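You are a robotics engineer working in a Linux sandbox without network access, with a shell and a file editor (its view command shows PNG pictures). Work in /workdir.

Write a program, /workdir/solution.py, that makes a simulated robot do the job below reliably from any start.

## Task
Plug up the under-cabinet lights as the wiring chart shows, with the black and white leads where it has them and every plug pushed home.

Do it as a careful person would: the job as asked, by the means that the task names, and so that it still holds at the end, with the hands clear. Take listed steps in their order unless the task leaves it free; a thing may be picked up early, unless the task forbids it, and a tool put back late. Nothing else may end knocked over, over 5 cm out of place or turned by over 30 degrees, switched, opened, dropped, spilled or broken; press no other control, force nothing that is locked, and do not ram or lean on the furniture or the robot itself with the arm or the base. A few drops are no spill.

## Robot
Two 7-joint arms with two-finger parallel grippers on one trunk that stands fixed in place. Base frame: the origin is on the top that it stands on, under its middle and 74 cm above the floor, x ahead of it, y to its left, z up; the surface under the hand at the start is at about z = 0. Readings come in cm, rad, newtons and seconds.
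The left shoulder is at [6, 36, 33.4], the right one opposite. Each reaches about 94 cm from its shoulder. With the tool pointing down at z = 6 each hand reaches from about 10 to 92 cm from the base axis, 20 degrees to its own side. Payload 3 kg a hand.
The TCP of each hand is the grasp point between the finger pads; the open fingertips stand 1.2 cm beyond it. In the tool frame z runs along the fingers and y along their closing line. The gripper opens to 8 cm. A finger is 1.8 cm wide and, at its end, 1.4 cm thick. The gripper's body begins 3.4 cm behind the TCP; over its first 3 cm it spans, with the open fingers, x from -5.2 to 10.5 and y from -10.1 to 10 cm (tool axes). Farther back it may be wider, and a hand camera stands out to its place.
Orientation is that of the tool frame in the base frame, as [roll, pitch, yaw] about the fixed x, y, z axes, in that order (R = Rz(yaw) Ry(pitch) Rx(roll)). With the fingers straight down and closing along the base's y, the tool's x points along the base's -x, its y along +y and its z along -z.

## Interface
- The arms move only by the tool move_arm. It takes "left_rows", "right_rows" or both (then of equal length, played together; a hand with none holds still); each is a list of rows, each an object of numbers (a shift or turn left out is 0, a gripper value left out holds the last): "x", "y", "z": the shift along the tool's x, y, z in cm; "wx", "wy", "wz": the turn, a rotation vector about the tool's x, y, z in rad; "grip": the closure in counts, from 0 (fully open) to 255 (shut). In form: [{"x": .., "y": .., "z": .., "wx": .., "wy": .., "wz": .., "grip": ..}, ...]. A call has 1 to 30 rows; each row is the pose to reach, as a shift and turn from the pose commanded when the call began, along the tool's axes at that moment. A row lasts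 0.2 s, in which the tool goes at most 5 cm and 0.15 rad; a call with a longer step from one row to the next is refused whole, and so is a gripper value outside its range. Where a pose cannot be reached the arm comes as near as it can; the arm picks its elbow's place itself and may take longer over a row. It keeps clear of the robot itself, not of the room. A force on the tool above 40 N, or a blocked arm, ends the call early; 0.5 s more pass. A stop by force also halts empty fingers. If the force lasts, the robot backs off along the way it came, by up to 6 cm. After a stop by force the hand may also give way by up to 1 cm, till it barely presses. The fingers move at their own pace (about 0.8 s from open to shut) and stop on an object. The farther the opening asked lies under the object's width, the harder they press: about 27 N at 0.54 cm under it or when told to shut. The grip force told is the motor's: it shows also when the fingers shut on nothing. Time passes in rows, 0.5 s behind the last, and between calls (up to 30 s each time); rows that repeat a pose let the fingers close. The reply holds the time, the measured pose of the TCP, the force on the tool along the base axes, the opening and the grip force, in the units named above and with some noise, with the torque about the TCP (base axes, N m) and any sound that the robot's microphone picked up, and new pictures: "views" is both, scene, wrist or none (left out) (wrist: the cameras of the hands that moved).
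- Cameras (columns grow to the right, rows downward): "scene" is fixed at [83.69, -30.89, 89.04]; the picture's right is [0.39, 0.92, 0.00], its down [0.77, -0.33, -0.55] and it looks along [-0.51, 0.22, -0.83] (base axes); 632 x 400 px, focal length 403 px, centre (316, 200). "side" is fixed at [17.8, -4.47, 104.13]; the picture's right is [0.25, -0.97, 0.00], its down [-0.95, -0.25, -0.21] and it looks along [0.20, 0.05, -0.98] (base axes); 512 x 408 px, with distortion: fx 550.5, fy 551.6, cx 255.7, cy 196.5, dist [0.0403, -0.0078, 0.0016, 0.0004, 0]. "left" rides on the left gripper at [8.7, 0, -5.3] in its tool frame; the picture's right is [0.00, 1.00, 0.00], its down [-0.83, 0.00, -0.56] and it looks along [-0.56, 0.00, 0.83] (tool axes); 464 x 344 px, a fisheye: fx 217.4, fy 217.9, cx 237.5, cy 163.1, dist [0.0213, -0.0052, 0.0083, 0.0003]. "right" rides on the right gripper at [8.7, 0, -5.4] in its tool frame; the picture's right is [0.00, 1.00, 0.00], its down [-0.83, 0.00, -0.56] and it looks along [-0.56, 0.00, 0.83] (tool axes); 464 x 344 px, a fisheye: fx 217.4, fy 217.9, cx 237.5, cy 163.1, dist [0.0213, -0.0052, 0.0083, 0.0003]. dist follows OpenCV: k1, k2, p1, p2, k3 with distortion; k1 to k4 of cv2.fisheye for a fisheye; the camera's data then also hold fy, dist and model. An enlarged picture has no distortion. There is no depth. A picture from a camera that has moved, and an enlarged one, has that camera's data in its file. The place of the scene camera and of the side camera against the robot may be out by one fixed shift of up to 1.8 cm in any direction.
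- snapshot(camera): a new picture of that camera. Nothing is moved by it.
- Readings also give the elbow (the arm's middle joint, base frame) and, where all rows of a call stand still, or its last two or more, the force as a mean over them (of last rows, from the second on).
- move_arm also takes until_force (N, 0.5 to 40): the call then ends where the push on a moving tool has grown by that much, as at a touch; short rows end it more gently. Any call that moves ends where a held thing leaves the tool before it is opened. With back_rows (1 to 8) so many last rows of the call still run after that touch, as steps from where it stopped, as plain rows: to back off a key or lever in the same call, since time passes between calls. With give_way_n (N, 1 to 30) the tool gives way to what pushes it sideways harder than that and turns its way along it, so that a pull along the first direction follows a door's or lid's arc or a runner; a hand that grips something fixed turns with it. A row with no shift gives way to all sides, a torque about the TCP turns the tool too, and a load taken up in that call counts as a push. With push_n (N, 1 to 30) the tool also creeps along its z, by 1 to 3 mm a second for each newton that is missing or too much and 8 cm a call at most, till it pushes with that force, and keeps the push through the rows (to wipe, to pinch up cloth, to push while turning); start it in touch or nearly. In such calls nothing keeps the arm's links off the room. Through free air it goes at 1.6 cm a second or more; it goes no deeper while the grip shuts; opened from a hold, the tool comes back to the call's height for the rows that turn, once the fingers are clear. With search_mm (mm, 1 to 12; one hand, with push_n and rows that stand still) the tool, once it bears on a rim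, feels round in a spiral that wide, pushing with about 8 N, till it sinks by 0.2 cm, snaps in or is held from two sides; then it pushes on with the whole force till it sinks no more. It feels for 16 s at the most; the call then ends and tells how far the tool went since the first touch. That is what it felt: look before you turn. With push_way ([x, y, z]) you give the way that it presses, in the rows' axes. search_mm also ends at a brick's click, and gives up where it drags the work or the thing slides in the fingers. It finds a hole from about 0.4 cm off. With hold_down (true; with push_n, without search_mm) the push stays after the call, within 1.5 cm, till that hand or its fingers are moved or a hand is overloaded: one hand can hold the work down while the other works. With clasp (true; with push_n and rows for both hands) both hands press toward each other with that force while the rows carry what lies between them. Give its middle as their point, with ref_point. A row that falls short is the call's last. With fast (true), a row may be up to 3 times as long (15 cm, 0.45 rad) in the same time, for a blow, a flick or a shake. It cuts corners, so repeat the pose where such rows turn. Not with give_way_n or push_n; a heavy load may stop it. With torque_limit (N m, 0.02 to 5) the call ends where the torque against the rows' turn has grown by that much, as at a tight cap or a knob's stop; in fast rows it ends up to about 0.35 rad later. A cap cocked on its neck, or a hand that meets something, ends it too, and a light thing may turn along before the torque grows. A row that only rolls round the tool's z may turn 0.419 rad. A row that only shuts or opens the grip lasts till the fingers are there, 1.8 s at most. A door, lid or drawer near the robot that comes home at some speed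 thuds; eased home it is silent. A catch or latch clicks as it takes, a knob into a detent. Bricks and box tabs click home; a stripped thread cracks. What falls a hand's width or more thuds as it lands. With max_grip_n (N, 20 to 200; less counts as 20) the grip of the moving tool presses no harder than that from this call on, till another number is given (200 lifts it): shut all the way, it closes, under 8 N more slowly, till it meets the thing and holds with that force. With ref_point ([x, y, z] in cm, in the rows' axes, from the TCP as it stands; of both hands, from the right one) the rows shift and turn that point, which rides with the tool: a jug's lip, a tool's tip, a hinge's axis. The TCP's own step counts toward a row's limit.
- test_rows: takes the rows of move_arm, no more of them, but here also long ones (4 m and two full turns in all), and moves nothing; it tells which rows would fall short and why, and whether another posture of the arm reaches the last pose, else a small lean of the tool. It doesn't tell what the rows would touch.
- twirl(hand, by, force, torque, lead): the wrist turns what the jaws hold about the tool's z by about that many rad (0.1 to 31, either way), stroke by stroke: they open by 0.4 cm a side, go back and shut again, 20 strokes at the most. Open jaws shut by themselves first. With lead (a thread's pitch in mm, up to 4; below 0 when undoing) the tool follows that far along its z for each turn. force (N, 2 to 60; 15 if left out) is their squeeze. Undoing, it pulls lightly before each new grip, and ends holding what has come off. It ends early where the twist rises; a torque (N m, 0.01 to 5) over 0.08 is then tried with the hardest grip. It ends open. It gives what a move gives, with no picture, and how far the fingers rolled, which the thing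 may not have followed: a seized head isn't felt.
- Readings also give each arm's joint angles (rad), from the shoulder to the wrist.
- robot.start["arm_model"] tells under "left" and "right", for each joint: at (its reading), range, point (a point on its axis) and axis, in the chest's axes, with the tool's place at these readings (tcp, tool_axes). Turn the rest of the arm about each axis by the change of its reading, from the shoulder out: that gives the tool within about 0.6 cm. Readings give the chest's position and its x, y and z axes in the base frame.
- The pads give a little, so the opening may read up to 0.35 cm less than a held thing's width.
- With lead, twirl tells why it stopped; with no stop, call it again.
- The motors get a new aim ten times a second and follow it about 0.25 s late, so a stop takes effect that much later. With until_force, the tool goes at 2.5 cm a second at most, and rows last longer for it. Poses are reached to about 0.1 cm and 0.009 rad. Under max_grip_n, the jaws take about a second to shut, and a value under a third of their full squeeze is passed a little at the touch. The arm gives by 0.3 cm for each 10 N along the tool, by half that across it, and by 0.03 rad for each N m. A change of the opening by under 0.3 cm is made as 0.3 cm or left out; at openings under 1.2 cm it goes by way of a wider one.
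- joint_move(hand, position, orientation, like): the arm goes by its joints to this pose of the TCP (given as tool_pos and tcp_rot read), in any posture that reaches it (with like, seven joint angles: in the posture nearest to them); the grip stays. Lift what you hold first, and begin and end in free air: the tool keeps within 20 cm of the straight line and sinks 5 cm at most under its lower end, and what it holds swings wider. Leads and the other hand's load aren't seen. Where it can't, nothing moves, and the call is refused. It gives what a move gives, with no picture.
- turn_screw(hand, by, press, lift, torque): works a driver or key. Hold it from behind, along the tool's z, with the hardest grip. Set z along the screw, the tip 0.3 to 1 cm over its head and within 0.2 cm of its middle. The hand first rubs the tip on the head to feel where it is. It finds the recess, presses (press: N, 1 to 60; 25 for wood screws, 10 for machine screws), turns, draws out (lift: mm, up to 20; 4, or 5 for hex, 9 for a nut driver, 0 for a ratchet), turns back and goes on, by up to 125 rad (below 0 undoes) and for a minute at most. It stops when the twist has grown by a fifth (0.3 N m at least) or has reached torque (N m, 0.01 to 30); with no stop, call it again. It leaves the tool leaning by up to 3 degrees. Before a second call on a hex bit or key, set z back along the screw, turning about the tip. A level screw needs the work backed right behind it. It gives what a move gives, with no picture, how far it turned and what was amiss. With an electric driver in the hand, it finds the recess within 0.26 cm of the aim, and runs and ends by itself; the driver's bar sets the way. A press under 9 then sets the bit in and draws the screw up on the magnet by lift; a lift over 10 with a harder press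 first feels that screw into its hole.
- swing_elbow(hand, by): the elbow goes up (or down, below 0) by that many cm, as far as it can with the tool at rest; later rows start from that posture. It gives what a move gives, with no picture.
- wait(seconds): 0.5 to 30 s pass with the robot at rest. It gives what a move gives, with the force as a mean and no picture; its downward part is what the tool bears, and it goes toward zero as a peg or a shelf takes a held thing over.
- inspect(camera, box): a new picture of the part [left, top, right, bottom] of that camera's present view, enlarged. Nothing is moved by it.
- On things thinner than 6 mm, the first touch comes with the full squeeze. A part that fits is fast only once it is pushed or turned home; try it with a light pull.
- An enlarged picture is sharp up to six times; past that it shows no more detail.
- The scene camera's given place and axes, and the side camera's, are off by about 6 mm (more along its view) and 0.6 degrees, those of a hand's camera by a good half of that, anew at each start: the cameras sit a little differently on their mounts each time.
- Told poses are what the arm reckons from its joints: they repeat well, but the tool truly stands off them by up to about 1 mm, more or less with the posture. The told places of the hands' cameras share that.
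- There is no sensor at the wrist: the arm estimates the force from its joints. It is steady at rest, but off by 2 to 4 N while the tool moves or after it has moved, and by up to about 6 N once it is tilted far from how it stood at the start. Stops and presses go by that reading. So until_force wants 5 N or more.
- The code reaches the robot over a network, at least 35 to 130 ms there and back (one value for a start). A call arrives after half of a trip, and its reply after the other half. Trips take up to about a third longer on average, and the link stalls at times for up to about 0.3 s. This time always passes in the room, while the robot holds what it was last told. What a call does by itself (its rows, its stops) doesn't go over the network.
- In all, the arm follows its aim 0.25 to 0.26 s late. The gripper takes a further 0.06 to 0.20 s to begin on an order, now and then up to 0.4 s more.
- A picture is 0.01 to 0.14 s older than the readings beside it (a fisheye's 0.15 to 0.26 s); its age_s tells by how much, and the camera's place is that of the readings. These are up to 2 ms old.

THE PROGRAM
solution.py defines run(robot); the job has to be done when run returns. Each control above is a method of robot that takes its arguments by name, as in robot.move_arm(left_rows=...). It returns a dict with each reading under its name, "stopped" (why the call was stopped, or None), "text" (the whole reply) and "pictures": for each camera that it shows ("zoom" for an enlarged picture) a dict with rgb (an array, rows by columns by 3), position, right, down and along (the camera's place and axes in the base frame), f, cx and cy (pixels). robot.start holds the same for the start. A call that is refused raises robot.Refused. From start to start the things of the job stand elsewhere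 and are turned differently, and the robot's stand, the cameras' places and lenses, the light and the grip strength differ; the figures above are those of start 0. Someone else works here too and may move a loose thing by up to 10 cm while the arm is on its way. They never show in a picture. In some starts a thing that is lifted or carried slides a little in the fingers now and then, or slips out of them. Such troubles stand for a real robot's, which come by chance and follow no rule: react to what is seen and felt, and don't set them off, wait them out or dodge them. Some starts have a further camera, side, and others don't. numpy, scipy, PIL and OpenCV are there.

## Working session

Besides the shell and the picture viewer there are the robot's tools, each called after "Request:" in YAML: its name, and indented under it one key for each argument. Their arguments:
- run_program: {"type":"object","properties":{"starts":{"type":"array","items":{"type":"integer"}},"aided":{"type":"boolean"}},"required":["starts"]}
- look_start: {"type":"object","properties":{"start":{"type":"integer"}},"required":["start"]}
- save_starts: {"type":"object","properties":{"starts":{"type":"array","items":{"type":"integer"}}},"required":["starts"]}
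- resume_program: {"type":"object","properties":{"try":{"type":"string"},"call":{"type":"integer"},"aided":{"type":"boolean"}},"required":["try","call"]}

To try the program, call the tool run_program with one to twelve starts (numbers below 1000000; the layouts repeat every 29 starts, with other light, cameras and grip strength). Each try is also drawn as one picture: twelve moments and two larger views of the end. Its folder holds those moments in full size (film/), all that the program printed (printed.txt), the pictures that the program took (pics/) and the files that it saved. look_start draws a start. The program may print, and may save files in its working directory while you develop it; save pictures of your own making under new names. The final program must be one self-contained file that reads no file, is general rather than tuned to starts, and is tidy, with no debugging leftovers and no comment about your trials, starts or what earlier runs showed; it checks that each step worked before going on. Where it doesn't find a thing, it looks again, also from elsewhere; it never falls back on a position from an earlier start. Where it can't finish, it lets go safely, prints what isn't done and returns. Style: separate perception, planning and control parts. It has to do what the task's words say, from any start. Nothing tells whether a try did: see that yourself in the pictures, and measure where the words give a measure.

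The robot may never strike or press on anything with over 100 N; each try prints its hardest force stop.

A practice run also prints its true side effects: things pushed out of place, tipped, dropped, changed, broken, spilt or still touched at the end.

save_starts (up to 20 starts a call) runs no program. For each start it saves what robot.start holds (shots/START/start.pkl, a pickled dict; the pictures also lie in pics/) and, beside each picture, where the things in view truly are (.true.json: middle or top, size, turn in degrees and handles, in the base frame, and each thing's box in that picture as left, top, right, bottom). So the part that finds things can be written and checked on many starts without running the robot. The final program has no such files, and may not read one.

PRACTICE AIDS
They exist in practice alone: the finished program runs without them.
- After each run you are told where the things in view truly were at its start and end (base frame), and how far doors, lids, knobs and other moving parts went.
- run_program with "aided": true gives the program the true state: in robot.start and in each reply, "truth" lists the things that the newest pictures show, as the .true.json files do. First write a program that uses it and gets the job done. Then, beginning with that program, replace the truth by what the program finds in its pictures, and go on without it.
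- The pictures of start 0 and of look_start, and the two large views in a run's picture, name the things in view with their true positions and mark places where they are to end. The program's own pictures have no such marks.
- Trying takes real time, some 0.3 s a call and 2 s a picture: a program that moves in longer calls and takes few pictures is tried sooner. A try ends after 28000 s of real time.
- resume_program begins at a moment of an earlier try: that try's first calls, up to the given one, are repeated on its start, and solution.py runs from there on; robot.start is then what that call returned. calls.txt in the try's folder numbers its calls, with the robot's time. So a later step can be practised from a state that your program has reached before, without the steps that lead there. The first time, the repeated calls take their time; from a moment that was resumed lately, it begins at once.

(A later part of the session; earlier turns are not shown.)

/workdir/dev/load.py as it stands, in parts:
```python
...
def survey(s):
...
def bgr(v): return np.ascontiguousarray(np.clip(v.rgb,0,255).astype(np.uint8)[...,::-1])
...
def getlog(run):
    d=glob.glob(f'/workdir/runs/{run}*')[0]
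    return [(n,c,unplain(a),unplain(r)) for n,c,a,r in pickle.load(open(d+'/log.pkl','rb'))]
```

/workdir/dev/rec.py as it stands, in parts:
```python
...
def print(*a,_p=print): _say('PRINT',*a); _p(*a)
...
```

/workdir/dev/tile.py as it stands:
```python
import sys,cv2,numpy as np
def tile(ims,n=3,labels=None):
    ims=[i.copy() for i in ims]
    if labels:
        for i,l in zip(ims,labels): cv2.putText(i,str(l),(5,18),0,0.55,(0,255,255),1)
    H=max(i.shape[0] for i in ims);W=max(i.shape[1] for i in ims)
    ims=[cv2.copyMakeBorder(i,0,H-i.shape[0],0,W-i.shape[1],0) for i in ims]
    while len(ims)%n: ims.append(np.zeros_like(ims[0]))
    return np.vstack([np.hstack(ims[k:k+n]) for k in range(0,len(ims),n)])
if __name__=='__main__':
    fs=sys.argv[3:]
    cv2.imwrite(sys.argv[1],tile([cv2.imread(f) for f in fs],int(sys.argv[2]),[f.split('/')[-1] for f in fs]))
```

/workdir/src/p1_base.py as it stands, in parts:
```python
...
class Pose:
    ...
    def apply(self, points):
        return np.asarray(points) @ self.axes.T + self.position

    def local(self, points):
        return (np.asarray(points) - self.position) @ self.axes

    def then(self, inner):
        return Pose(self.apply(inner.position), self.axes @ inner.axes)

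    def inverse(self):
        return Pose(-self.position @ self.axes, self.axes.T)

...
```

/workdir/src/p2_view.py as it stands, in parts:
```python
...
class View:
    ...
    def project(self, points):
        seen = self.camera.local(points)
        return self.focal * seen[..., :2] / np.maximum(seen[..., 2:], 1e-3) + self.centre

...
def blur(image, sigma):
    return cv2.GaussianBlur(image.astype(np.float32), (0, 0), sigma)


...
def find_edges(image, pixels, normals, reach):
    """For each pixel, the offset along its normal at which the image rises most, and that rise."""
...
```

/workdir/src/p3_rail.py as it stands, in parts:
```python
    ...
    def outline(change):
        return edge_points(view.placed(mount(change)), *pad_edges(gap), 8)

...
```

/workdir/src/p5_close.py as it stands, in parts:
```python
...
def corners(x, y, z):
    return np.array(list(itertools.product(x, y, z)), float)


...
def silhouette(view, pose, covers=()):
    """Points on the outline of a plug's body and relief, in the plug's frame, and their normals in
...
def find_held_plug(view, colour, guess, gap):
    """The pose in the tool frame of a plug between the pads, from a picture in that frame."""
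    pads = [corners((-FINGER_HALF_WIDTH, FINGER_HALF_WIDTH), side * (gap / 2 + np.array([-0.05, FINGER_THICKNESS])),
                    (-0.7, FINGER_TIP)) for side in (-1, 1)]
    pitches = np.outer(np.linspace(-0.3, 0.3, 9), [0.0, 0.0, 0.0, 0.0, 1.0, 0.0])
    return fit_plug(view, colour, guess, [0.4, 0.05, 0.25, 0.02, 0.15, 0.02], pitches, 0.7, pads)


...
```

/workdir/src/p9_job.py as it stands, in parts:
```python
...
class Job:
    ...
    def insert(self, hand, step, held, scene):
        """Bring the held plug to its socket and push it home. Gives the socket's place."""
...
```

```bash
cd /workdir && cat runs/013_start7/log.txt; ls runs/013_start7 runs/013_start7/film; cat dev/v_fit.py dev/v_map.py dev/t_plan.py dev/v_seq.py
```

```text
leads black [4. 4.] [38.0, 37.5]
leads white [2. 2. 3. 3.] [37.5, 37.5, 37.5, 37.5]
== call 23 step DIMMER IN black left [42.7 42.2] yaw 5 clash 0.0 cost 0.15 
find_lying_plug [ 0.17 -0.46 -0.1 ] [-0.   2.2 -1.9]
find_held_plug [-0. -0. -0.] [ 0.  -1.3  0.1]
socket NONE
mouth [48.44 37.98  3.46] [-0.11 -0.06 -0.04]
  call 40 left stopped: stopped in row 2 (left hand): it sank and bears again, or is held from two sides; the commanded pose is now the measured one heard: snap [46.99, 38.01, 4.24] F [-0.7, 1.2, -0.6] gap 1.21 [0.59, 0.0, 0.01]
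leads black [3. 5.] [38.0, 38.0]
leads white [3. 4. 4. 5.] [37.5, 37.5, 37.5, 37.5]
== call 47 step SPLITTER A white left [39.6 10.7] yaw 10 clash 0.0 cost 0.19 
find_lying_plug [-0.13  0.04  0.04] [ 0.1  0.6 -0.1]
find_held_plug [-0.02 -0.01 -0.03] [ 0.  -0.1  0.1]
socket NONE
mouth [48.42 11.89  3.47] [-0.07 -0.06 -0.03]
  call 63 left stopped: stopped in row 2 (left hand): it sank and bears again, or is held from two sides; the commanded pose is now the measured one heard: snap [46.81, 11.9, 4.35] F [-2.3, 1.4, -2.7] gap 1.22 [0.57, 0.0, 0.03]
leads black [2. 3.] [37.5, 38.0]
leads white [2. 2. 2. 3.] [38.0, 37.5, 37.5, 38.0]
== call 70 step DIMMER OUT black left [38.8 31.1] yaw 25 clash 0.0 cost 0.21 
find_lying_plug [-0.02  0.03 -0.14] [-0.7  1.2  0.1]
find_held_plug [-0.05  0.    0.06] [ 0.  -0.3  0.3]
socket NONE
mouth [48.4  33.01  3.44] [-0.14 -0.03 -0.06]
  call 86 left stopped: stopped in row 2 (left hand): it sank and bears again, or is held from two sides; the commanded pose is now the measured one heard: snap [46.98, 33.03, 4.19] F [-1.5, 0.9, -1.0] gap 1.22 [0.69, 0.03, 0.02]
leads black [3. 3.] [38.0, 38.0]
leads white [2. 2. 3. 3.] [37.5, 37.5, 37.5, 38.0]
== call 93 step SPLITTER B white left [38.1  4.8] yaw -15 clash 0.0 cost 0.22 
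find_lying_plug [-0.1  -0.   -0.01] [0.3 0.2 0.8]
find_held_plug [-0.03 -0.   -0.02] [ 0.2  0.2 -0.1]
socket NONE
mouth [48.39  7.09  3.47] [-0.08 -0.05 -0.03]
  call 108 left stopped: stopped in row 7 (left hand): the force on the tool changed by as much as was asked; the commanded pose now lies on the row's line, as far along as the tool got heard: None [46.12, 7.05, 4.18] F [-0.1, -1.6, -1.2] gap 1.21
  call 109 left stopped: stopped in row 2 (left hand): it sank and bears again, or is held from two sides; the commanded pose is now the measured one heard: snap [46.88, 7.09, 4.32] F [-1.4, 0.9, -2.0] gap 1.21 [0.76, 0.01, 0.08]
leads black [3. 3.] [38.0, 38.0]
leads white [2. 2. 2. 2.] [38.0, 38.0, 37.5, 37.5]
== call 116 step PUCK 2 white right [36.5 -2.1] yaw -20 clash 0.0 cost -0.44 
find_lying_plug [-0.23  0.09  0.02] [0.9 0.3 1.3]
find_held_plug [ 0.02  0.   -0.03] [ 0.   0.  -0.1]
socket NONE
mouth [48.37 -5.94  3.48] [-0.07  0.02 -0.02]
  call 133 right stopped: stopped in row 2 (right hand): it sank and bears again, or is held from two sides; the commanded pose is now the measured one heard: snap [46.91, -5.94, 4.32] F [-2.7, 0.4, 0.0] gap 1.21 [0.59, -0.02, 0.03]
leads black [5. 6.] [38.5, 38.5]
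leads white [3. 4. 4. 4.] [39.0, 38.5, 37.5, 38.0]
== call 140 step PUCK 3 white right [ 37.8 -26. ] yaw -5 clash 0.0 cost 0.24 
find_lying_plug [ 0.12 -0.13  0.02] [0.4 0.9 0.1]
find_held_plug NONE
PRINT PUCK 3: the plug sits badly in the fingers; trying again
leads black [4. 5.] [38.5, 38.5]
leads white [3. 3. 3. 5.] [37.5, 38.5, 38.5, 37.5]
== call 158 step LIGHT BAR LINK white right [ 38.5 -19. ] yaw 0 clash 0.0 cost 0.22 
find_lying_plug [-0.02 -0.21  0.02] [ 0.5  0.8 -0.5]
find_held_plug NONE
PRINT LIGHT BAR LINK: the plug sits badly in the fingers; trying again
leads black [4. 4.] [38.5, 38.5]
leads white [2. 3. 3. 6.] [37.5, 38.5, 39.0, 37.5]
== call 176 step PUCK 3 white right [ 37.1 -31. ] yaw -15 clash 0.0 cost 0.23 
find_lying_plug [ 0.12 -0.11  0.03] [-0.1  0.3  3.2]
find_held_plug NONE
PRINT PUCK 3: the plug sits badly in the fingers; trying again
leads black [4. 4.] [38.5, 38.5]
leads white [3. 3. 3. 3.] [37.5, 38.5, 37.5, 39.0]
== call 194 step LIGHT BAR LINK white right [ 37.  -22.3] yaw -5 clash 0.0 cost 0.23 
find_lying_plug [ 0.08 -0.2   0.02] [0.3 0.9 0.5]
find_held_plug NONE
PRINT LIGHT BAR LINK: the plug sits badly in the fingers; trying again
leads black [4. 4.] [38.5, 38.5]
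leads white [2. 2. 3. 3.] [37.5, 37.5, 38.5, 39.0]
== call 212 step LIGHT BAR IN white right [ 34.4 -15.5] yaw 5 clash 0.0 cost 0.29 
find_lying_plug [ 0.01 -0.19  0.04] [ 0.6  0.6 -1.4]
find_held_plug [0.02 0.   0.03] [0.1 0.1 0.1]
socket NONE
mouth [ 48.4  -14.44   3.49] [-0.02  0.01 -0.01]
  call 227 right stopped: stopped in row 7 (right hand): the force on the tool changed by as much as was asked; the commanded pose now lies on the row's line, as far along as the tool got heard: None [46.08, -14.41, 4.26] F [-3.1, 1.6, 1.8] gap 1.21
  call 228 right stopped: stopped in row 2 (right hand): it sank and bears again, or is held from two sides; the commanded pose is now the measured one heard: snap [46.86, -14.43, 4.34] F [-2.9, -0.8, 1.7] gap 1.21 [0.76, 0.0, 0.05]
leads black [4. 5.] [38.5, 38.5]
leads white [2. 3. 3. 3.] [37.5, 38.5, 37.5, 39.0]
== call 235 step SPLITTER C white right [34.1 -8.4] yaw 20 clash 0.0 cost -0.34 
find_lying_plug [ 0.09 -0.11  0.04] [ 0.4  0.9 -0.2]
find_held_plug [ 0.    0.01 -0.02] [ 0.2 -0.5  0.2]
socket NONE
mouth [48.39  2.35  3.47] [-0.07  0.01 -0.03]
  call 251 right stopped: stopped in row 2 (right hand): it sank and bears again, or is held from two sides; the commanded pose is now the measured one heard: snap [46.83, 2.34, 4.3] F [-4.8, 0.2, 1.4] gap 1.22 [0.63, -0.03, 0.05]
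leads black [4. 5.] [38.5, 38.5]
leads white [2. 2. 3. 3.] [37.5, 38.5, 39.0, 39.0]
== call 258 step SPLITTER IN black left [41.5 25.2] yaw 10 clash 0.0 cost 1.53 
find_lying_plug [ 0.26 -0.43 -0.13] [-0.1  2.1 -1.4]
find_held_plug [-0.07  0.    0.06] [-0.2 -1.1  0. ]
socket NONE
mouth [48.4  16.69  3.46] [-0.1  -0.06 -0.04]
  call 275 left stopped: stopped in row 2 (left hand): it sank and bears again, or is held from two sides; the commanded pose is now the measured one heard: snap [46.95, 16.68, 4.18] F [0.1, 0.1, -1.9] gap 1.22 [0.7, 0.03, 0.04]
leads black [4. 5.] [39.0, 38.5]
leads white [2. 3. 3. 4.] [38.5, 38.5, 38.0, 37.5]
== call 282 step PUCK 3 white right [ 37.2 -31. ] yaw 0 clash 0.0 cost 3.23 
find_lying_plug [-0.11  0.31  0.01] [ 0.2  0.7 -0.1]
find_held_plug NONE
PRINT PUCK 3: the plug sits badly in the fingers; trying again
leads black [4. 5.] [38.5, 39.0]
leads white [3. 3. 4. 4.] [39.0, 39.0, 37.5, 38.0]
== call 301 step LIGHT BAR LINK white right [ 37.  -22.4] yaw -5 clash 0.0 cost 3.23 
find_lying_plug [ 0.05 -0.11  0.  ] [0.5 0.5 3.5]
find_held_plug NONE
PRINT LIGHT BAR LINK: the plug sits badly in the fingers; trying again
leads black [4. 5.] [38.5, 39.0]
leads white [2. 2. 3. 3.] [37.5, 38.5, 38.0, 39.0]
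== call 319 step PUCK 1 white left [37.9 17.8] yaw 5 clash 0.0 cost 0.8 DRAG
  call 324 left stopped: stopped in row 7 (left hand): the force on the tool changed by as much as was asked; the commanded pose now lies on the row's line, as far along as the tool got heard: None [34.18, 17.21, 1.24] F [0.1, -0.9, 1.1] gap 1.62
leads black [3. 4.] [39.0, 38.0]
leads white [2. 2. 4. 5.] [38.5, 38.5, 37.5, 38.5]
== call 333 step PUCK 1 white left [35.  18.1] yaw 25 clash 0.0 cost 0.8 DRAG
  call 337 left stopped: stopped in row 7 (left hand): the force on the tool changed by as much as was asked; the commanded pose now lies on the row's line, as far along as the tool got heard: None [31.72, 16.64, 1.23] F [0.7, -0.2, 0.2] gap 1.61
leads black [2. 3.] [38.0, 38.5]
leads white [2. 2. 3. 5.] [38.0, 37.5, 38.5, 38.0]
== call 346 step PUCK 1 white left [31.9 18.9] yaw 50 clash 0.0 cost -0.34 
find_lying_plug [-0.01  0.16  0.04] [ 0.2  0.3 -1. ]
find_held_plug [ 0.   -0.   -0.08] [-0.   0.2  0.2]
socket NONE
mouth [48.41 25.02  3.46] [-0.11 -0.03 -0.04]
  call 362 left stopped: stopped in row 2 (left hand): it sank and bears again, or is held from two sides; the commanded pose is now the measured one heard: snap [46.91, 25.0, 4.34] F [-1.2, -0.2, -1.0] gap 1.21 [0.72, -0.03, 0.04]
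leads black [2.] [38.0]
leads white [2. 2. 2. 2.] [37.5, 38.5, 38.5, 38.5]
== call 369 step SUPPLY OUT black left [42.5 48.7] yaw 5 clash 0.0 cost 1.72 DRAG
  call 373 left stopped: stopped in row 7 (left hand): the force on the tool changed by as much as was asked; the commanded pose now lies on the row's line, as far along as the tool got heard: None [35.87, 47.88, 1.24] F [-0.7, -1.1, 1.0] gap 1.56
PRINT Stopped: the hand fell short
PRINT Traceback (most recent call last):
  File "solution.py", line 1236, in run
    try: _run(_Robot(robot))
         ~~~~^^^^^^^^^^^^^^^
  File "solution.py", line 1186, in run
    job.park(hand)
    ~~~~~~~~^^^^^^
  File "solution.py", line 1009, in park
    hand.reach(Pose(np.array([36.0, 52.0 * np.sign(hand.shoulder[1]), 38.0]), TOOL_DOWN))
    ~~~~~~~~~~^^^^^^^^^^^^^^^^^^^^^^^^^^^^^^^^^^^^^^^^^^^^^^^^^^^^^^^^^^^^^^^^^^^^^^^^^^^
  File "solution.py", line 960, in reach
    raise Mishap(reply["stopped"] or "the hand fell short")
<run_path>.Mishap: the hand fell short

runs/013_start7:
calls.txt
film
film.png
log.pkl
log.txt
pics
printed.txt
solution.py

runs/013_start7/film:
00_0s.png
01_26s.png
02_65s.png
03_89s.png
04_116s.png
05_150s.png
06_217s.png
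07_268s.png
08_335s.png
09_418s.png
10_587s.png
11_664s.png
exec(open('/workdir/dev/load.py').read())
L=getlog(sys.argv[1]); name=sys.argv[2]; sel=[int(x) for x in sys.argv[3:]]
ims=[];labs=[]
for n,c,a,r in L:
    if n!=name or (sel and c not in sel): continue
    v=a[0]; im=(255*(bgr(v)/255.)**0.75).astype(np.uint8)
    r2=globals()[name](*a)
    if name=='find_socket':
        if r2 is not None:
            p=v.project(r2[0]+r2[1]); cv2.drawMarker(im,tuple(np.round(p).astype(int).tolist()),(0,255,0),0,8)
    else:
        pose=r2 or (a[1].pose if name=='find_lying_plug' else a[2])
        pts,_=silhouette(v,pose)
        for p in v.project(pose.apply(pts)): cv2.circle(im,tuple(np.round(p).astype(int).tolist()),1,(0,255,0) if r2 else (0,0,255),-1)
    ims.append(im); labs.append(c)
print(labs)
cv2.imwrite('dev/t.png',tile(ims[:9],3,labs))
exec(open('/workdir/dev/load.py').read())
L=getlog(sys.argv[1]); sel=[int(x) for x in sys.argv[2:]]
print([c for n,c,a,r in L if n=='table']); ims=[]
for n,c,a,r in L:
    if n=='table' and c in sel:
        table=TableMap(*a); leads=[l for n2,c2,a2,r2 in L if n2=='find_leads' and c2==c for l in r2]
        im=draw_leads(table,leads); cv2.putText(im,str(c),(5,450),0,0.6,(0,255,255),1); ims.append(im)
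cv2.imwrite('dev/t.png',np.vstack(ims))
exec(open('/workdir/dev/load.py').read())
sh={'left':np.array([6,36,33.]),'right':np.array([6,-36,33.])}
for s in map(int,sys.argv[1:]):
    V=survey(s); rail=find_rail(np.vstack([find_holes(v) for side in ('left','right') for v in V['rail',side]]))
    table=TableMap(V['top','left'],np.array([9.,-62]),np.array([52.,62]),0.1)
    leads=find_leads(table,'black',2,rail,[],[])+find_leads(table,'white',4,rail,[],[])
    t=time.time(); sc=Scene(table,rail,leads); pairs=assign_sockets(leads,read_chart(None),rail,{})
    st=next_step(sc,pairs,sh,[]); t1=time.time()
    out=[]
    for p,k in sorted(pairs,key=lambda x:x[1]):
        g=plan_grasp(p.pose,sc.tops(p)); roll=np.degrees(np.arcsin(g.tool.axes[2,1]))
        out.append('%d:%.1f/%.1f%s%s'%(k,g.clash,covered(sc,p,k),'s' if g.tool.position[2]>1.55 else '','r%d'%roll if abs(roll)>1 else ''))
        if g.clash>0.25:
            d=plan_drag(sc,p,k,sh); out[-1]+='[drag %.1f %s]'%(d.cost,(d.aside.position-d.grasp.tool.position)[:2].round(0))
    print(s,'first',st.socket,st.side,' '.join(out),'%.1f %.1f'%(t1-t,time.time()-t1))
exec(open('/workdir/dev/load.py').read())
L=getlog(sys.argv[1]); lo,hi=map(int,sys.argv[2:4]); ims=[];labs=[]
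for n,c,a,r in L:
    if lo<=c<=hi:
        if n=='table':
            t=TableMap(*a); y=float(sys.argv[4]); im=show(bgr(t.view)); m=int(np.clip((64-y)*10,232,1048)); ims.append(im[:,m-232:m+232]); labs.append(c)
        elif a and isinstance(a,list) and isinstance(a[0],View): ims.append((255*(bgr(a[0])/255.)**0.8).astype(np.uint8)); labs.append(f'{c} {n}')
cv2.imwrite('dev/t.png',tile(ims[:9],3,labs))
```

View /workdir/start0/pics/000_scene.png

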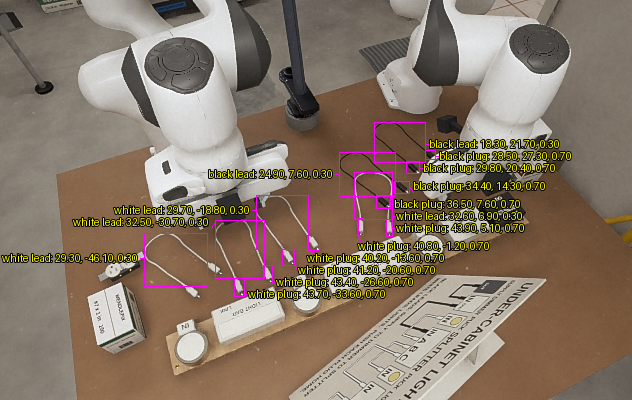

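```bash
cd /workdir && ls shots/0 shots/0/pics; python3 - <<'E'
import json,glob,numpy as np
f=glob.glob('shots/0/pics/*scene.true.json')[0]
print(open(f).read()[:1500])
E
```

```text
shots/0:
pics
start.pkl

shots/0/pics:
000_left.json
000_left.png
000_left.true.json
000_right.json
000_right.png
000_right.true.json
000_scene.json
000_scene.png
000_scene.true.json
000_side.json
000_side.png
000_side.true.json
{"time_s": 0.0, "things": [{"name": "black lead", "centre": [18.3, 21.7, 0.3], "corners": [[12.0, 23.5, 0.2], [13.2, 17.4, 0.2], [27.5, 19.9, 0.7], [26.1, 26.8, 0.7]], "top_z": 0.7, "box": [374, 122, 425, 162]}, {"name": "black plug", "centre": [28.5, 27.3, 0.7], "size": [1.3, 1.3, 4.8], "yaw": -79.0, "tilt": 90, "foot_top_z": [0.0, 1.3], "box": [425, 150, 435, 159]}, {"name": "black plug", "centre": [29.8, 20.4, 0.7], "size": [1.3, 1.3, 4.8], "yaw": -79.0, "tilt": 90, "foot_top_z": [0.0, 1.3], "box": [406, 161, 419, 173]}, {"name": "black lead", "centre": [24.9, 7.6, 0.3], "corners": [[18.5, 8.8, 0.2], [20.3, 2.9, 0.2], [34.2, 6.9, 0.7], [32.1, 13.5, 0.7]], "top_z": 0.7, "box": [339, 152, 395, 196]}, {"name": "black plug", "centre": [34.4, 14.3, 0.7], "size": [1.3, 1.3, 4.8], "yaw": -73.0, "tilt": 90, "foot_top_z": [0.0, 1.3], "box": [394, 181, 409, 193]}, {"name": "black plug", "centre": [36.5, 7.6, 0.7], "size": [1.3, 1.3, 4.8], "yaw": -73.0, "tilt": 90, "foot_top_z": [0.0, 1.3], "box": [376, 195, 390, 208]}, {"name": "white lead", "centre": [32.6, 6.9, 0.3], "corners": [[26.4, 5.6, 0.5], [38.6, -0.1, 0.7], [41.7, 6.2, 0.7], [29.8, 12.5, 0.2]], "top_z": 0.7, "box": [354, 172, 392, 219]}, {"name": "white plug", "centre": [43.9, 5.1, 0.7], "size": [1.3, 1.3, 4.8], "yaw": -116.0, "tilt": 90, "foot_top_z": [0.0, 1.3], "box": [386, 219, 392, 236]}, {"name": "white plug",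 "centre": [40.8, -1.2, 0.7], "size": [1.3, 1.3, 4.8], "yaw": -116.0, "tilt": 90, "foot_top_z": [0.0, 1.3], "
```

```bash
cd /workdir && cat > dev/v_chart.py <<'E'
exec(open('/workdir/dev/load.py').read())
ims=[]
for s in (0,1,2,5):
    V=survey(s); print(s,len(V['chart','left']),[ (v.camera.position,v.focal,v.rgb.shape) for v in V['chart','left']])
    ims+= [bgr(v) for v in V['chart','left']]
cv2.imwrite('dev/t.png',tile(ims[:9],3,list(range(9))))
E
python3 dev/v_chart.py
```

```text
0 1 [(array([28.02,  0.49, 42.33]), 368.4, (464, 464, 3))]
1 1 [(array([28.34,  0.24, 41.95]), 368.8, (464, 464, 3))]
2 1 [(array([27.82,  0.13, 41.96]), 307.2, (464, 464, 3))]
5 1 [(array([28.25, -0.3 , 41.83]), 307.2, (464, 464, 3))]
```

View /workdir/dev/t.png

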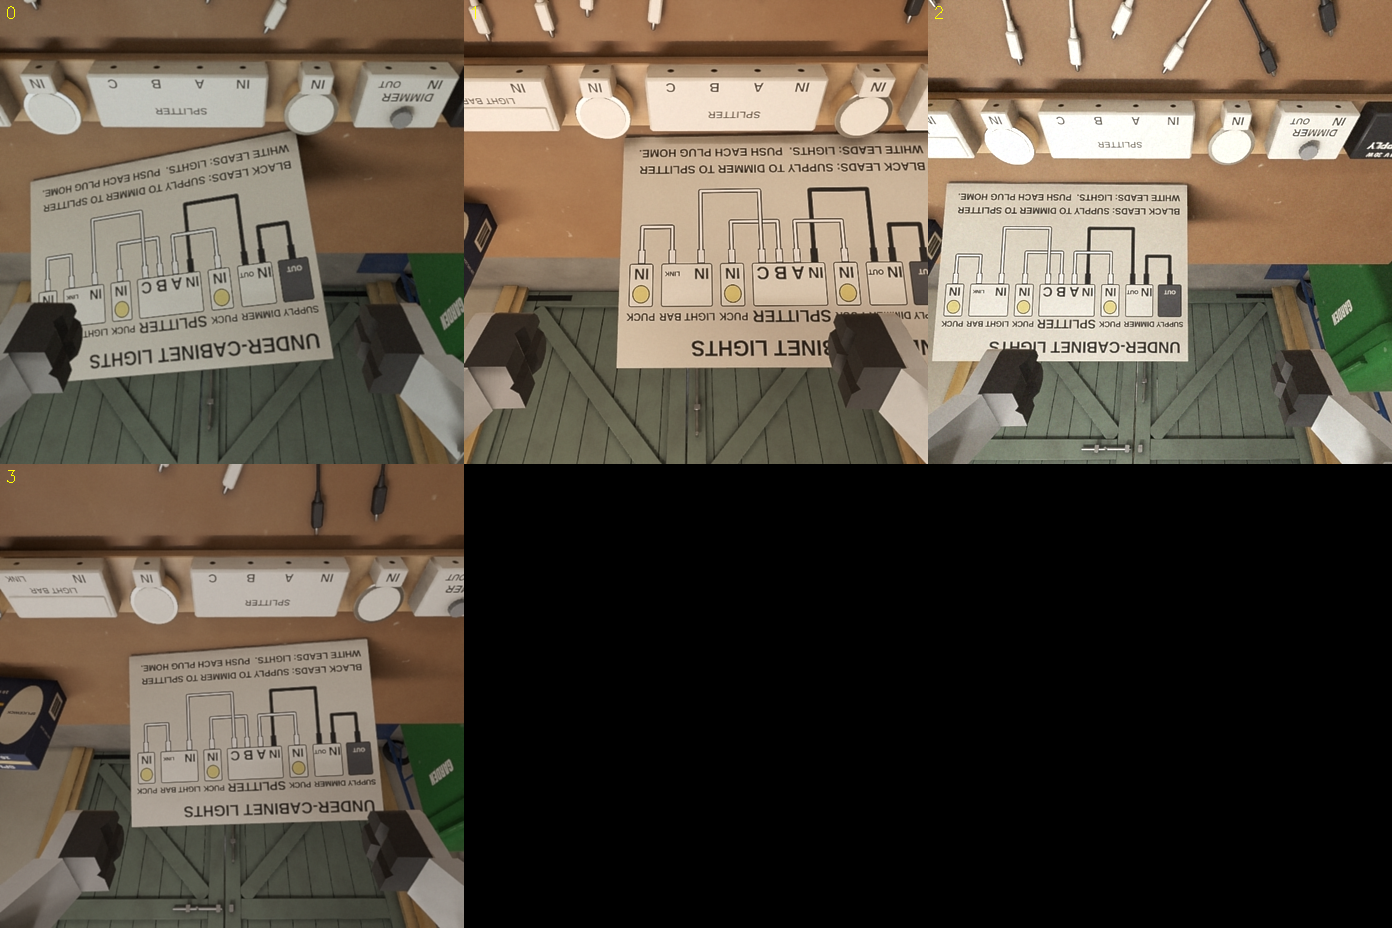

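```bash
cd /workdir && python3 - <<'E'
import json,glob,numpy as np
for s in range(29):
    T={}
    for f in glob.glob(f'shots/{s}/pics/*.true.json'):
        for t in json.load(open(f))['things']: T[(t['name'],)+tuple(t['centre'])]=t
    P=sorted([t for t in T.values() if 'plug' in t['name']],key=lambda t:-t['centre'][1])
    out=[]
    for t in P:
        x,y,_=t['centre']; r=np.hypot(x-6,abs(y)-36)
        out.append('%s%.0f,%.0f,%.0f%s'%(t['name'][0],x,y,(t['yaw']+90+180)%360-180,'*' if r<30.5 else ''))
    print(s,len(P),' '.join(out))
    if s<3: print('    ',[(t['name'],t['centre'],t.get('size')) for t in T.values() if 'plug' not in t['name'] and 'lead' not in t['name']])
E
```

```text
0 10 b28,27,11* b30,20,11* b34,14,17 b36,8,17 w44,5,-26 w41,-1,-26 w40,-14,9 w41,-21,9 w43,-27,3 w44,-34,3
     []
1 10 b37,31,1 b44,30,0 b37,24,-4 b42,23,2 w37,12,23 w40,6,23 w43,-4,-11 w42,-11,-11 w44,-16,3 w44,-23,-1
     []
2 10 b28,23,5* b40,19,34 b28,16,5* b44,13,36 w44,2,-33 w40,-4,-33 w43,-10,-5 w43,-17,-5 w37,-25,15 w39,-32,15
     []
3 10 b38,45,-24 b35,38,-24* b42,31,8 b43,24,8 w40,14,3 w39,7,0 w36,3,-11 w34,-4,-18 w32,-10,12 w33,-17,12
4 10 b40,43,-24 b38,36,-24 b37,28,-31 b33,22,-31* w43,17,0 w43,10,0 w41,-3,20 w43,-10,15 w43,-16,-4 w42,-23,-5
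5 10 b36,38,-37* b32,33,-37* b43,17,13 w35,12,11 b44,10,10 w35,5,13 w40,-0,-27 w38,-7,-31 w32,-12,31 w35,-18,31
6 10 b40,45,-6 b39,38,-6 b42,33,6 b43,26,6 w37,16,-24 w34,9,-24 w36,5,-2 w35,-2,-2 w44,-5,-24 w41,-12,-24
7 10 b42,49,3 b43,42,3 b39,31,25 b42,25,25 w38,18,10 w40,11,10 w38,5,-14 w36,-2,-14 w34,-9,3 w34,-16,3
8 10 b35,39,34* b40,34,39 b42,27,-8 b41,20,-10 w39,13,-10 w38,6,-10 w39,-2,-23 w37,-8,-23 w42,-15,-31 w39,-21,-31
9 10 b35,48,10 b36,42,10 b43,30,-19 b41,23,-19 w38,17,12 w39,10,12 w42,4,7 w42,-3,7 w37,-10,-11 w36,-17,-11
10 10 b35,41,0* b35,34,0* b40,24,-4 b39,16,-4 w40,12,8 w40,5,8 w40,-1,-7 w39,-8,-7 w36,-14,-14 w34,-20,-14
11 10 b39,28,-18 b37,21,-18 b40,7,11 b41,0,8 w38,-7,-25 w34,-13,-27 w42,-13,9 w43,-20,9 w36,-27,-23 w34,-33,-23*
12 10 b34,41,11* b35,34,11* b36,25,-10 b34,18,-10 w38,13,19 w40,6,13 w39,1,-10 w37,-6,-14 w40,-11,-21 w38,-18,-21
13 10 b35,43,1* b35,36,1* b35,29,28* b38,22,28 w36,15,19 w38,9,18 w41,2,-13 w31,-1,0 w39,-4,-16 w32,-8,2
14 10 b43,51,-9 b42,44,-9 b40,35,-16 b38,28,-16 w41,21,14 w41,14,15 w35,9,-8 w35,2,-5 w40,-7,-6 w39,-14,-6
15 10 b29,12,-16 b39,10,19 b27,4,-16 b41,4,19 w37,-9,-21 w33,-15,-18 w43,-19,-28 w40,-25,-28 w38,-37,2 w38,-44,2
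16 10 b42,36,-2 b44,32,-5 b42,29,-2 b43,25,-5 w36,17,26 w40,11,26 w39,2,30 w43,-4,29 w36,-7,-21 w34,-14,-21
17 10 b30,20,-15* b29,13,-15 b41,6,-23 b39,-1,-23 w42,-9,14 w44,-16,14 w40,-20,3 w40,-27,2 w35,-33,-35* w31,-38,-35*
18 10 b39,45,33 b43,39,33 b36,22,4 w43,18,-4 b36,15,4 w42,11,-4 w42,1,0 w42,-6,0 w36,-11,-28 w32,-17,-29
19 10 b42,52,-19 b39,45,-19 b44,36,0 b44,29,0 w44,23,-11 w42,16,-11 w37,6,20 w38,-1,11 w40,-6,6 w40,-13,1
20 10 b37,38,36 b41,32,36 b33,24,5* b34,18,6 w41,11,-31 w37,5,-31 w40,-3,0 w40,-10,0 w31,-13,38 w35,-18,38
21 10 b41,33,1 b42,26,1 b41,14,-10 b40,7,-10 w40,2,16 w42,-5,16 w37,-12,13 w30,-14,-2 w39,-19,13 w30,-21,-2*
22 10 b35,22,-19 b33,16,-19 b34,8,-23 w44,4,-7 b31,1,-23 w43,-3,-7 w36,-6,-3 w36,-13,-3 w40,-26,23 w42,-32,23
23 10 b40,56,-5 b39,49,-5 b37,37,2 b37,30,2 w38,24,12 w40,17,12 w44,10,2 w44,3,2 w40,-4,6 w41,-11,6
24 10 b38,37,-26 b35,31,-26* b38,25,-27 b35,18,-27 w38,12,11 w40,5,11 w38,-6,-2 w37,-12,-2 w34,-18,-6 w34,-25,-6*
25 10 b34,52,-33 b30,46,-33* b40,39,-8 b39,32,-8 w44,26,-8 w43,20,-8 w40,11,-29 w36,5,-29 w32,-2,-30 w29,-8,-30
26 10 b37,43,-32 b33,37,-32* b34,29,16* b36,23,16 w43,22,-7 w42,14,-7 w42,8,6 w42,1,6 w33,-6,-12 w31,-13,-12
27 10 b35,44,0* b35,37,0* b35,24,33 b37,18,23 w44,11,2 w44,4,-1 w40,-2,-8 w39,-9,-8 w44,-14,2 w44,-21,2
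28 10 b36,43,-7 b35,36,-7* b29,16,1 w43,12,7 b30,9,1 w44,5,7 w40,-3,-3 w39,-10,-3 w35,-15,20 w37,-22,20
```

```bash
cd /workdir && python3 dev/v_fit.py 013 find_held_plug 34 57 127 150 168 186 204 222 292 2>&1 | tail -1; python3 - <<'E'
exec(open('/workdir/dev/load.py').read())
L=getlog('013')
print([(c,a[1],r is not None) for n,c,a,r in L if n=='find_held_plug'])
print([(c) for n,c,a,r in L if n=='find_lying_plug'])
E
```

```text
[292]
[(33, 'black', True), (56, 'white', True), (79, 'black', True), (102, 'white', True), (126, 'white', True), (149, 'white', False), (167, 'white', False), (185, 'white', False), (203, 'white', False), (221, 'white', True), (244, 'white', True), (268, 'black', True), (292, 'white', False), (310, 'white', False), (355, 'white', True)]
[27, 50, 73, 96, 120, 143, 161, 179, 197, 215, 238, 262, 286, 304, 349]
```

```bash
cd /workdir && python3 dev/v_fit.py 013 find_held_plug 33 56 126 149 167 185 221 268 355 2>&1 | tail -1
```

```text
[33, 56, 126, 149, 167, 185, 221, 268, 355]
```

View /workdir/dev/t.png

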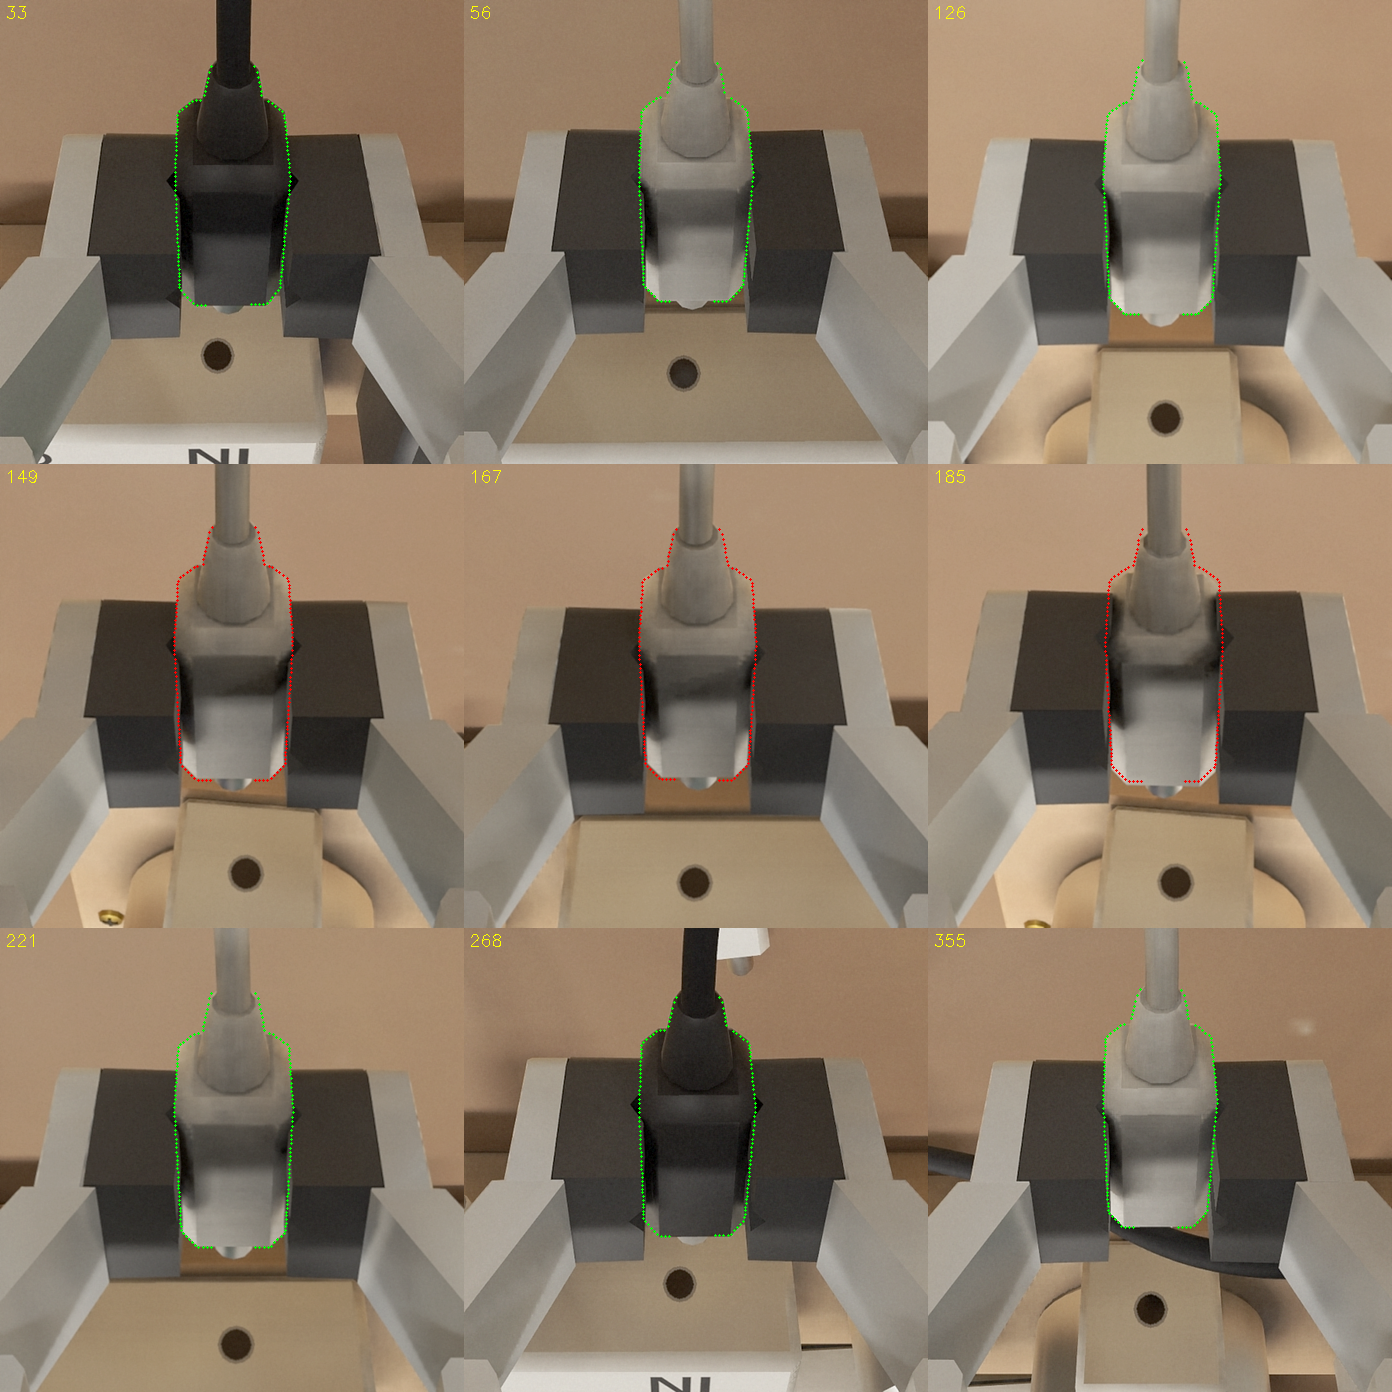

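```bash
cd /workdir && cat > dev/t_held.py <<'E'
exec(open('/workdir/dev/load.py').read())
L=[x for r in sys.argv[1:] for x in getlog(r)]
def plug_image(rgb,colour):
    light = np.log(blur(rgb, 1.2) + 8.0)
    return light[..., 0] - light[..., 2] + (0.5 if colour == "black" else W) * light.mean(-1)
for W in (0.0,-0.15):
  for RELIEF_RADII,RELIEF_LENGTH in (((0.42,0.27),1.0),((0.40,0.24),1.0),((0.40,0.24),0.9),((0.38,0.22),1.0)):
    offs={'body':[],'rel':[]}; ok=[];ds=[]
    for n,c,a,r in L:
        if n not in('find_held_plug','find_lying_plug'): continue
        r2=globals()[n](*a); ok.append(r2 is not None)
        if r2 is None: continue
        v=a[0]; col=a[1] if n=='find_held_plug' else a[1].colour
        cov=[corners((-.9,.9), side * (a[3] / 2 + np.array([-0.05, 1.4])),(-0.7, 1.2)) for side in (-1, 1)] if n=='find_held_plug' else []
        pts,nm=silhouette(v,r2,cov); o,ri=find_edges(plug_image(v.rgb,col),v.project(r2.apply(pts)),nm,5)
        sc=v.focal/v.camera.local(r2.position)[2]
        for k,m in (('body',pts[:,0]>=-1.4),('rel',pts[:,0]<-1.4)):
            m=m&(ri>0.02)
            if m.any(): offs[k].append((n[5],col[0],np.median(o[m])/sc))
        if n=='find_held_plug':
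            d=a[2].inverse().then(r2); ds.append(np.r_[d.position[[0,2]],np.degrees(Rotation.from_matrix(d.axes).as_rotvec()[1])])
    print(W,RELIEF_RADII,RELIEF_LENGTH,sum(ok),len(ok),{(k,t,cc):round(float(np.mean([x[2] for x in v if x[0]==t and x[1]==cc])),3) for k,v in offs.items() for t in 'hl' for cc in 'bw'},np.mean(ds,0),np.std(ds,0))
E
python3 dev/t_held.py 013
python3 - <<'E'
import sys; sys.path.insert(0,'/workdir/dev')
from tile import tile
import cv2
ims=[cv2.resize(cv2.imread(f'/workdir/shots/{s}/pics/000_scene.png'),(316,200),interpolation=cv2.INTER_AREA) for s in range(14,29)]
cv2.imwrite('/workdir/dev/t.png',tile(ims,5,list(range(14,29))))
E
```

```text
0.0 (0.42, 0.27) 1.0 24 30 {('body', 'h', 'b'): 0.0, ('body', 'h', 'w'): -0.0, ('body', 'l', 'b'): -0.005, ('body', 'l', 'w'): 0.002, ('rel', 'h', 'b'): -0.0, ('rel', 'h', 'w'): -0.0, ('rel', 'l', 'b'): -0.004, ('rel', 'l', 'w'): 0.002} [-0.02  0.01  0.07] [0.04 0.04 0.75]
0.0 (0.4, 0.24) 1.0 18 30 {('body', 'h', 'b'): -0.001, ('body', 'h', 'w'): -0.002, ('body', 'l', 'b'): -0.006, ('body', 'l', 'w'): 0.002, ('rel', 'h', 'b'): 0.019, ('rel', 'h', 'w'): 0.006, ('rel', 'l', 'b'): 0.013, ('rel', 'l', 'w'): 0.027} [ 0.03 -0.03 -0.95] [0.04 0.02 0.82]
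0.0 (0.4, 0.24) 0.9 16 30 {('body', 'h', 'b'): nan, ('body', 'h', 'w'): -0.001, ('body', 'l', 'b'): -0.006, ('body', 'l', 'w'): 0.002, ('rel', 'h', 'b'): nan, ('rel', 'h', 'w'): 0.004, ('rel', 'l', 'b'): 0.026, ('rel', 'l', 'w'): 0.04} [-0.03  0.02  1.33] [0. 0. 0.]
0.0 (0.38, 0.22) 1.0 16 30 {('body', 'h', 'b'): 0.0, ('body', 'h', 'w'): nan, ('body', 'l', 'b'): -0.006, ('body', 'l', 'w'): 0.002, ('rel', 'h', 'b'): 0.042, ('rel', 'h', 'w'): nan, ('rel', 'l', 'b'): 0.035, ('rel', 'l', 'w'): 0.046} [ 0.06 -0.04 -2.29] [0. 0. 0.]
-0.15 (0.42, 0.27) 1.0 24 30 {('body', 'h', 'b'): 0.0, ('body', 'h', 'w'): -0.0, ('body', 'l', 'b'): -0.005, ('body', 'l', 'w'): 0.001, ('rel', 'h', 'b'): -0.0, ('rel', 'h', 'w'): -0.001, ('rel', 'l', 'b'): -0.004, ('rel', 'l', 'w'): 0.002} [-0.02  0.   -0.12] [0.03 0.04 0.63]
-0.15 (0.4, 0.24) 1.0 17 30 {('body', 'h', 'b'): -0.001, ('body', 'h', 'w'): -0.002, ('body', 'l', 'b'): -0.006, ('body', 'l', 'w'): 0.001, ('rel', 'h', 'b'): 0.019, ('rel', 'h', 'w'): 0.007, ('rel', 'l', 'b'): 0.013, ('rel', 'l', 'w'): 0.026} [ 0.07 -0.05 -1.55] [0.   0.03 0.47]
-0.15 (0.4, 0.24) 0.9 15 30 {('body', 'h', 'b'): nan, ('body', 'h', 'w'): nan, ('body', 'l', 'b'): -0.006, ('body', 'l', 'w'): 0.002, ('rel', 'h', 'b'): nan, ('rel', 'h', 'w'): nan, ('rel', 'l', 'b'): 0.026, ('rel', 'l', 'w'): 0.038} nan nan
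-0.15 (0.38, 0.22) 1.0 16 30 {('body', 'h', 'b'): 0.0, ('body', 'h', 'w'): nan, ('body', 'l', 'b'): -0.006, ('body', 'l', 'w'): 0.002, ('rel', 'h', 'b'): 0.042, ('rel', 'h', 'w'): nan, ('rel', 'l', 'b'): 0.035, ('rel', 'l', 'w'): 0.047} [ 0.06 -0.04 -2.29] [0. 0. 0.]
numpy/_core/fromnumeric.py:3860: RuntimeWarning: Mean of empty slice.
  return _methods._mean(a, axis=axis, dtype=dtype,
numpy/_core/_methods.py:144: RuntimeWarning: invalid value encountered in scalar divide
  ret = ret.dtype.type(ret / rcount)
numpy/_core/_methods.py:222: RuntimeWarning: Degrees of freedom <= 0 for slice
  ret = _var(a, axis=axis, dtype=dtype, out=out, ddof=ddof,
numpy/_core/_methods.py:180: RuntimeWarning: invalid value encountered in divide
  arrmean = um.true_divide(arrmean, div, out=arrmean,
numpy/_core/_methods.py:214: RuntimeWarning: invalid value encountered in scalar divide
  ret = ret.dtype.type(ret / rcount)
```

View /workdir/dev/t.png

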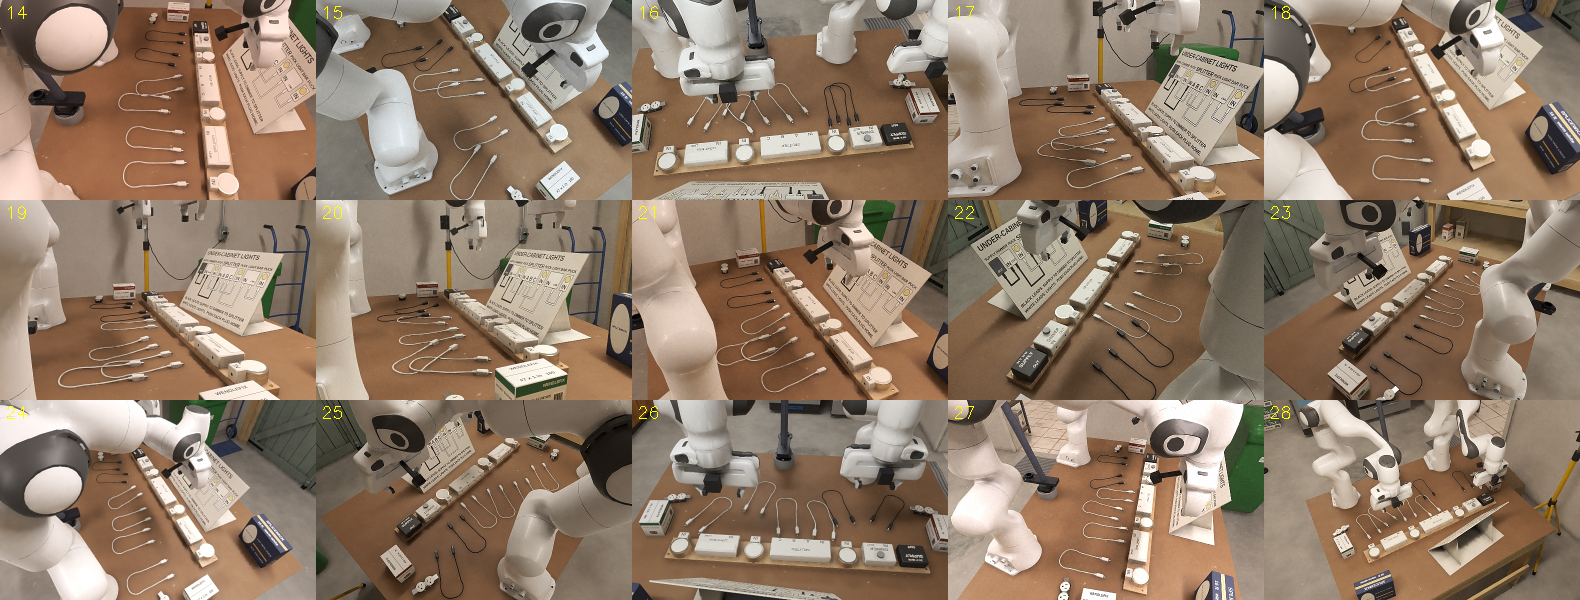

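```bash
cd /workdir && cat > dev/t_held.py <<'E'
exec(open('/workdir/dev/load.py').read())
L=[x for r in sys.argv[1:] for x in getlog(r)]
def plug_image(rgb,colour):
    light = np.log(blur(rgb, 1.2) + 8.0)
    return light[..., 0] - light[..., 2] + (0.5 if colour == "black" else W) * light.mean(-1)
_fo=fit_outline; last={}
def fit_outline(image,outline,*a):
    r=_fo(image,outline,*a); last['r']=r; last['o']=outline(r[0]); last['im']=image; return r
W=0.0; ims=[];labs=[]
for n,c,a,r in L:
    if n!='find_held_plug': continue
    r2=find_held_plug(*a); ch,on=last['r']; px,nm=last['o']
    o,ri=find_edges(last['im'],px,nm,4)
    print(c,a[1],r2 is not None,ch[:3],np.degrees(ch[4]).round(1),on.mean().round(2),len(on),np.percentile(ri,[25,50,75]).round(3)*100)
    im=last['im']; im=cv2.cvtColor(np.uint8(np.clip((im-np.percentile(im,2))/(np.percentile(im,98)-np.percentile(im,2)),0,1)*255),cv2.COLOR_GRAY2BGR)
    for p,k in zip(px,on): cv2.circle(im,tuple(np.round(p).astype(int).tolist()),1,(0,255,0) if k else (0,0,255),-1)
    if c in (33,56,149,167,185,355): ims.append(im); labs.append(c)
cv2.imwrite('dev/t.png',tile(ims[:9],3,labs))
E
python3 dev/t_held.py 013
```

```text
33 black True [-0. -0. -0.] -1.3 1.0 41 [10.5 15.9 17.3]
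56 white True [-0.07 -0.01  0.01] 0.7 0.92 39 [ 3.9  5.1 11.5]
79 black True [-0.05  0.    0.06] -0.3 1.0 40 [10.3 15.8 18.1]
102 white True [-0.03 -0.   -0.01] 0.4 0.77 39 [3.  5.1 8.3]
126 white True [ 0.02 -0.   -0.03] 0.4 0.76 46 [ 3.1  4.4 12.6]
149 white False [-0.02  0.   -0.  ] 0.0 0.52 48 [1.8 2.7 6.3]
167 white False [-0.03 -0.   -0.  ] 0.3 0.5 48 [1.3 2.5 6.4]
185 white False [0.07 0.01 0.07] 2.8 0.56 36 [ 2.1  2.7 15.5]
203 white False [0.02 0.01 0.03] 3.6 0.46 37 [ 1.2  2.6 14.6]
221 white True [0.03 0.   0.04] 0.8 0.8 44 [ 2.6  3.3 16.8]
244 white True [-0.04  0.01  0.01] 0.3 0.83 42 [ 3.2  5.  16.2]
268 black True [-0.07  0.    0.06] -1.1 1.0 37 [11.5 15.9 18. ]
292 white False [0.01 0.01 0.04] 1.4 0.56 48 [2.1 2.6 6. ]
310 white False [0.03 0.   0.03] 2.8 0.58 33 [ 1.3  3.2 14.7]
355 white True [-0.   -0.   -0.07] 0.8 0.76 42 [2.5 4.4 6.3]
```

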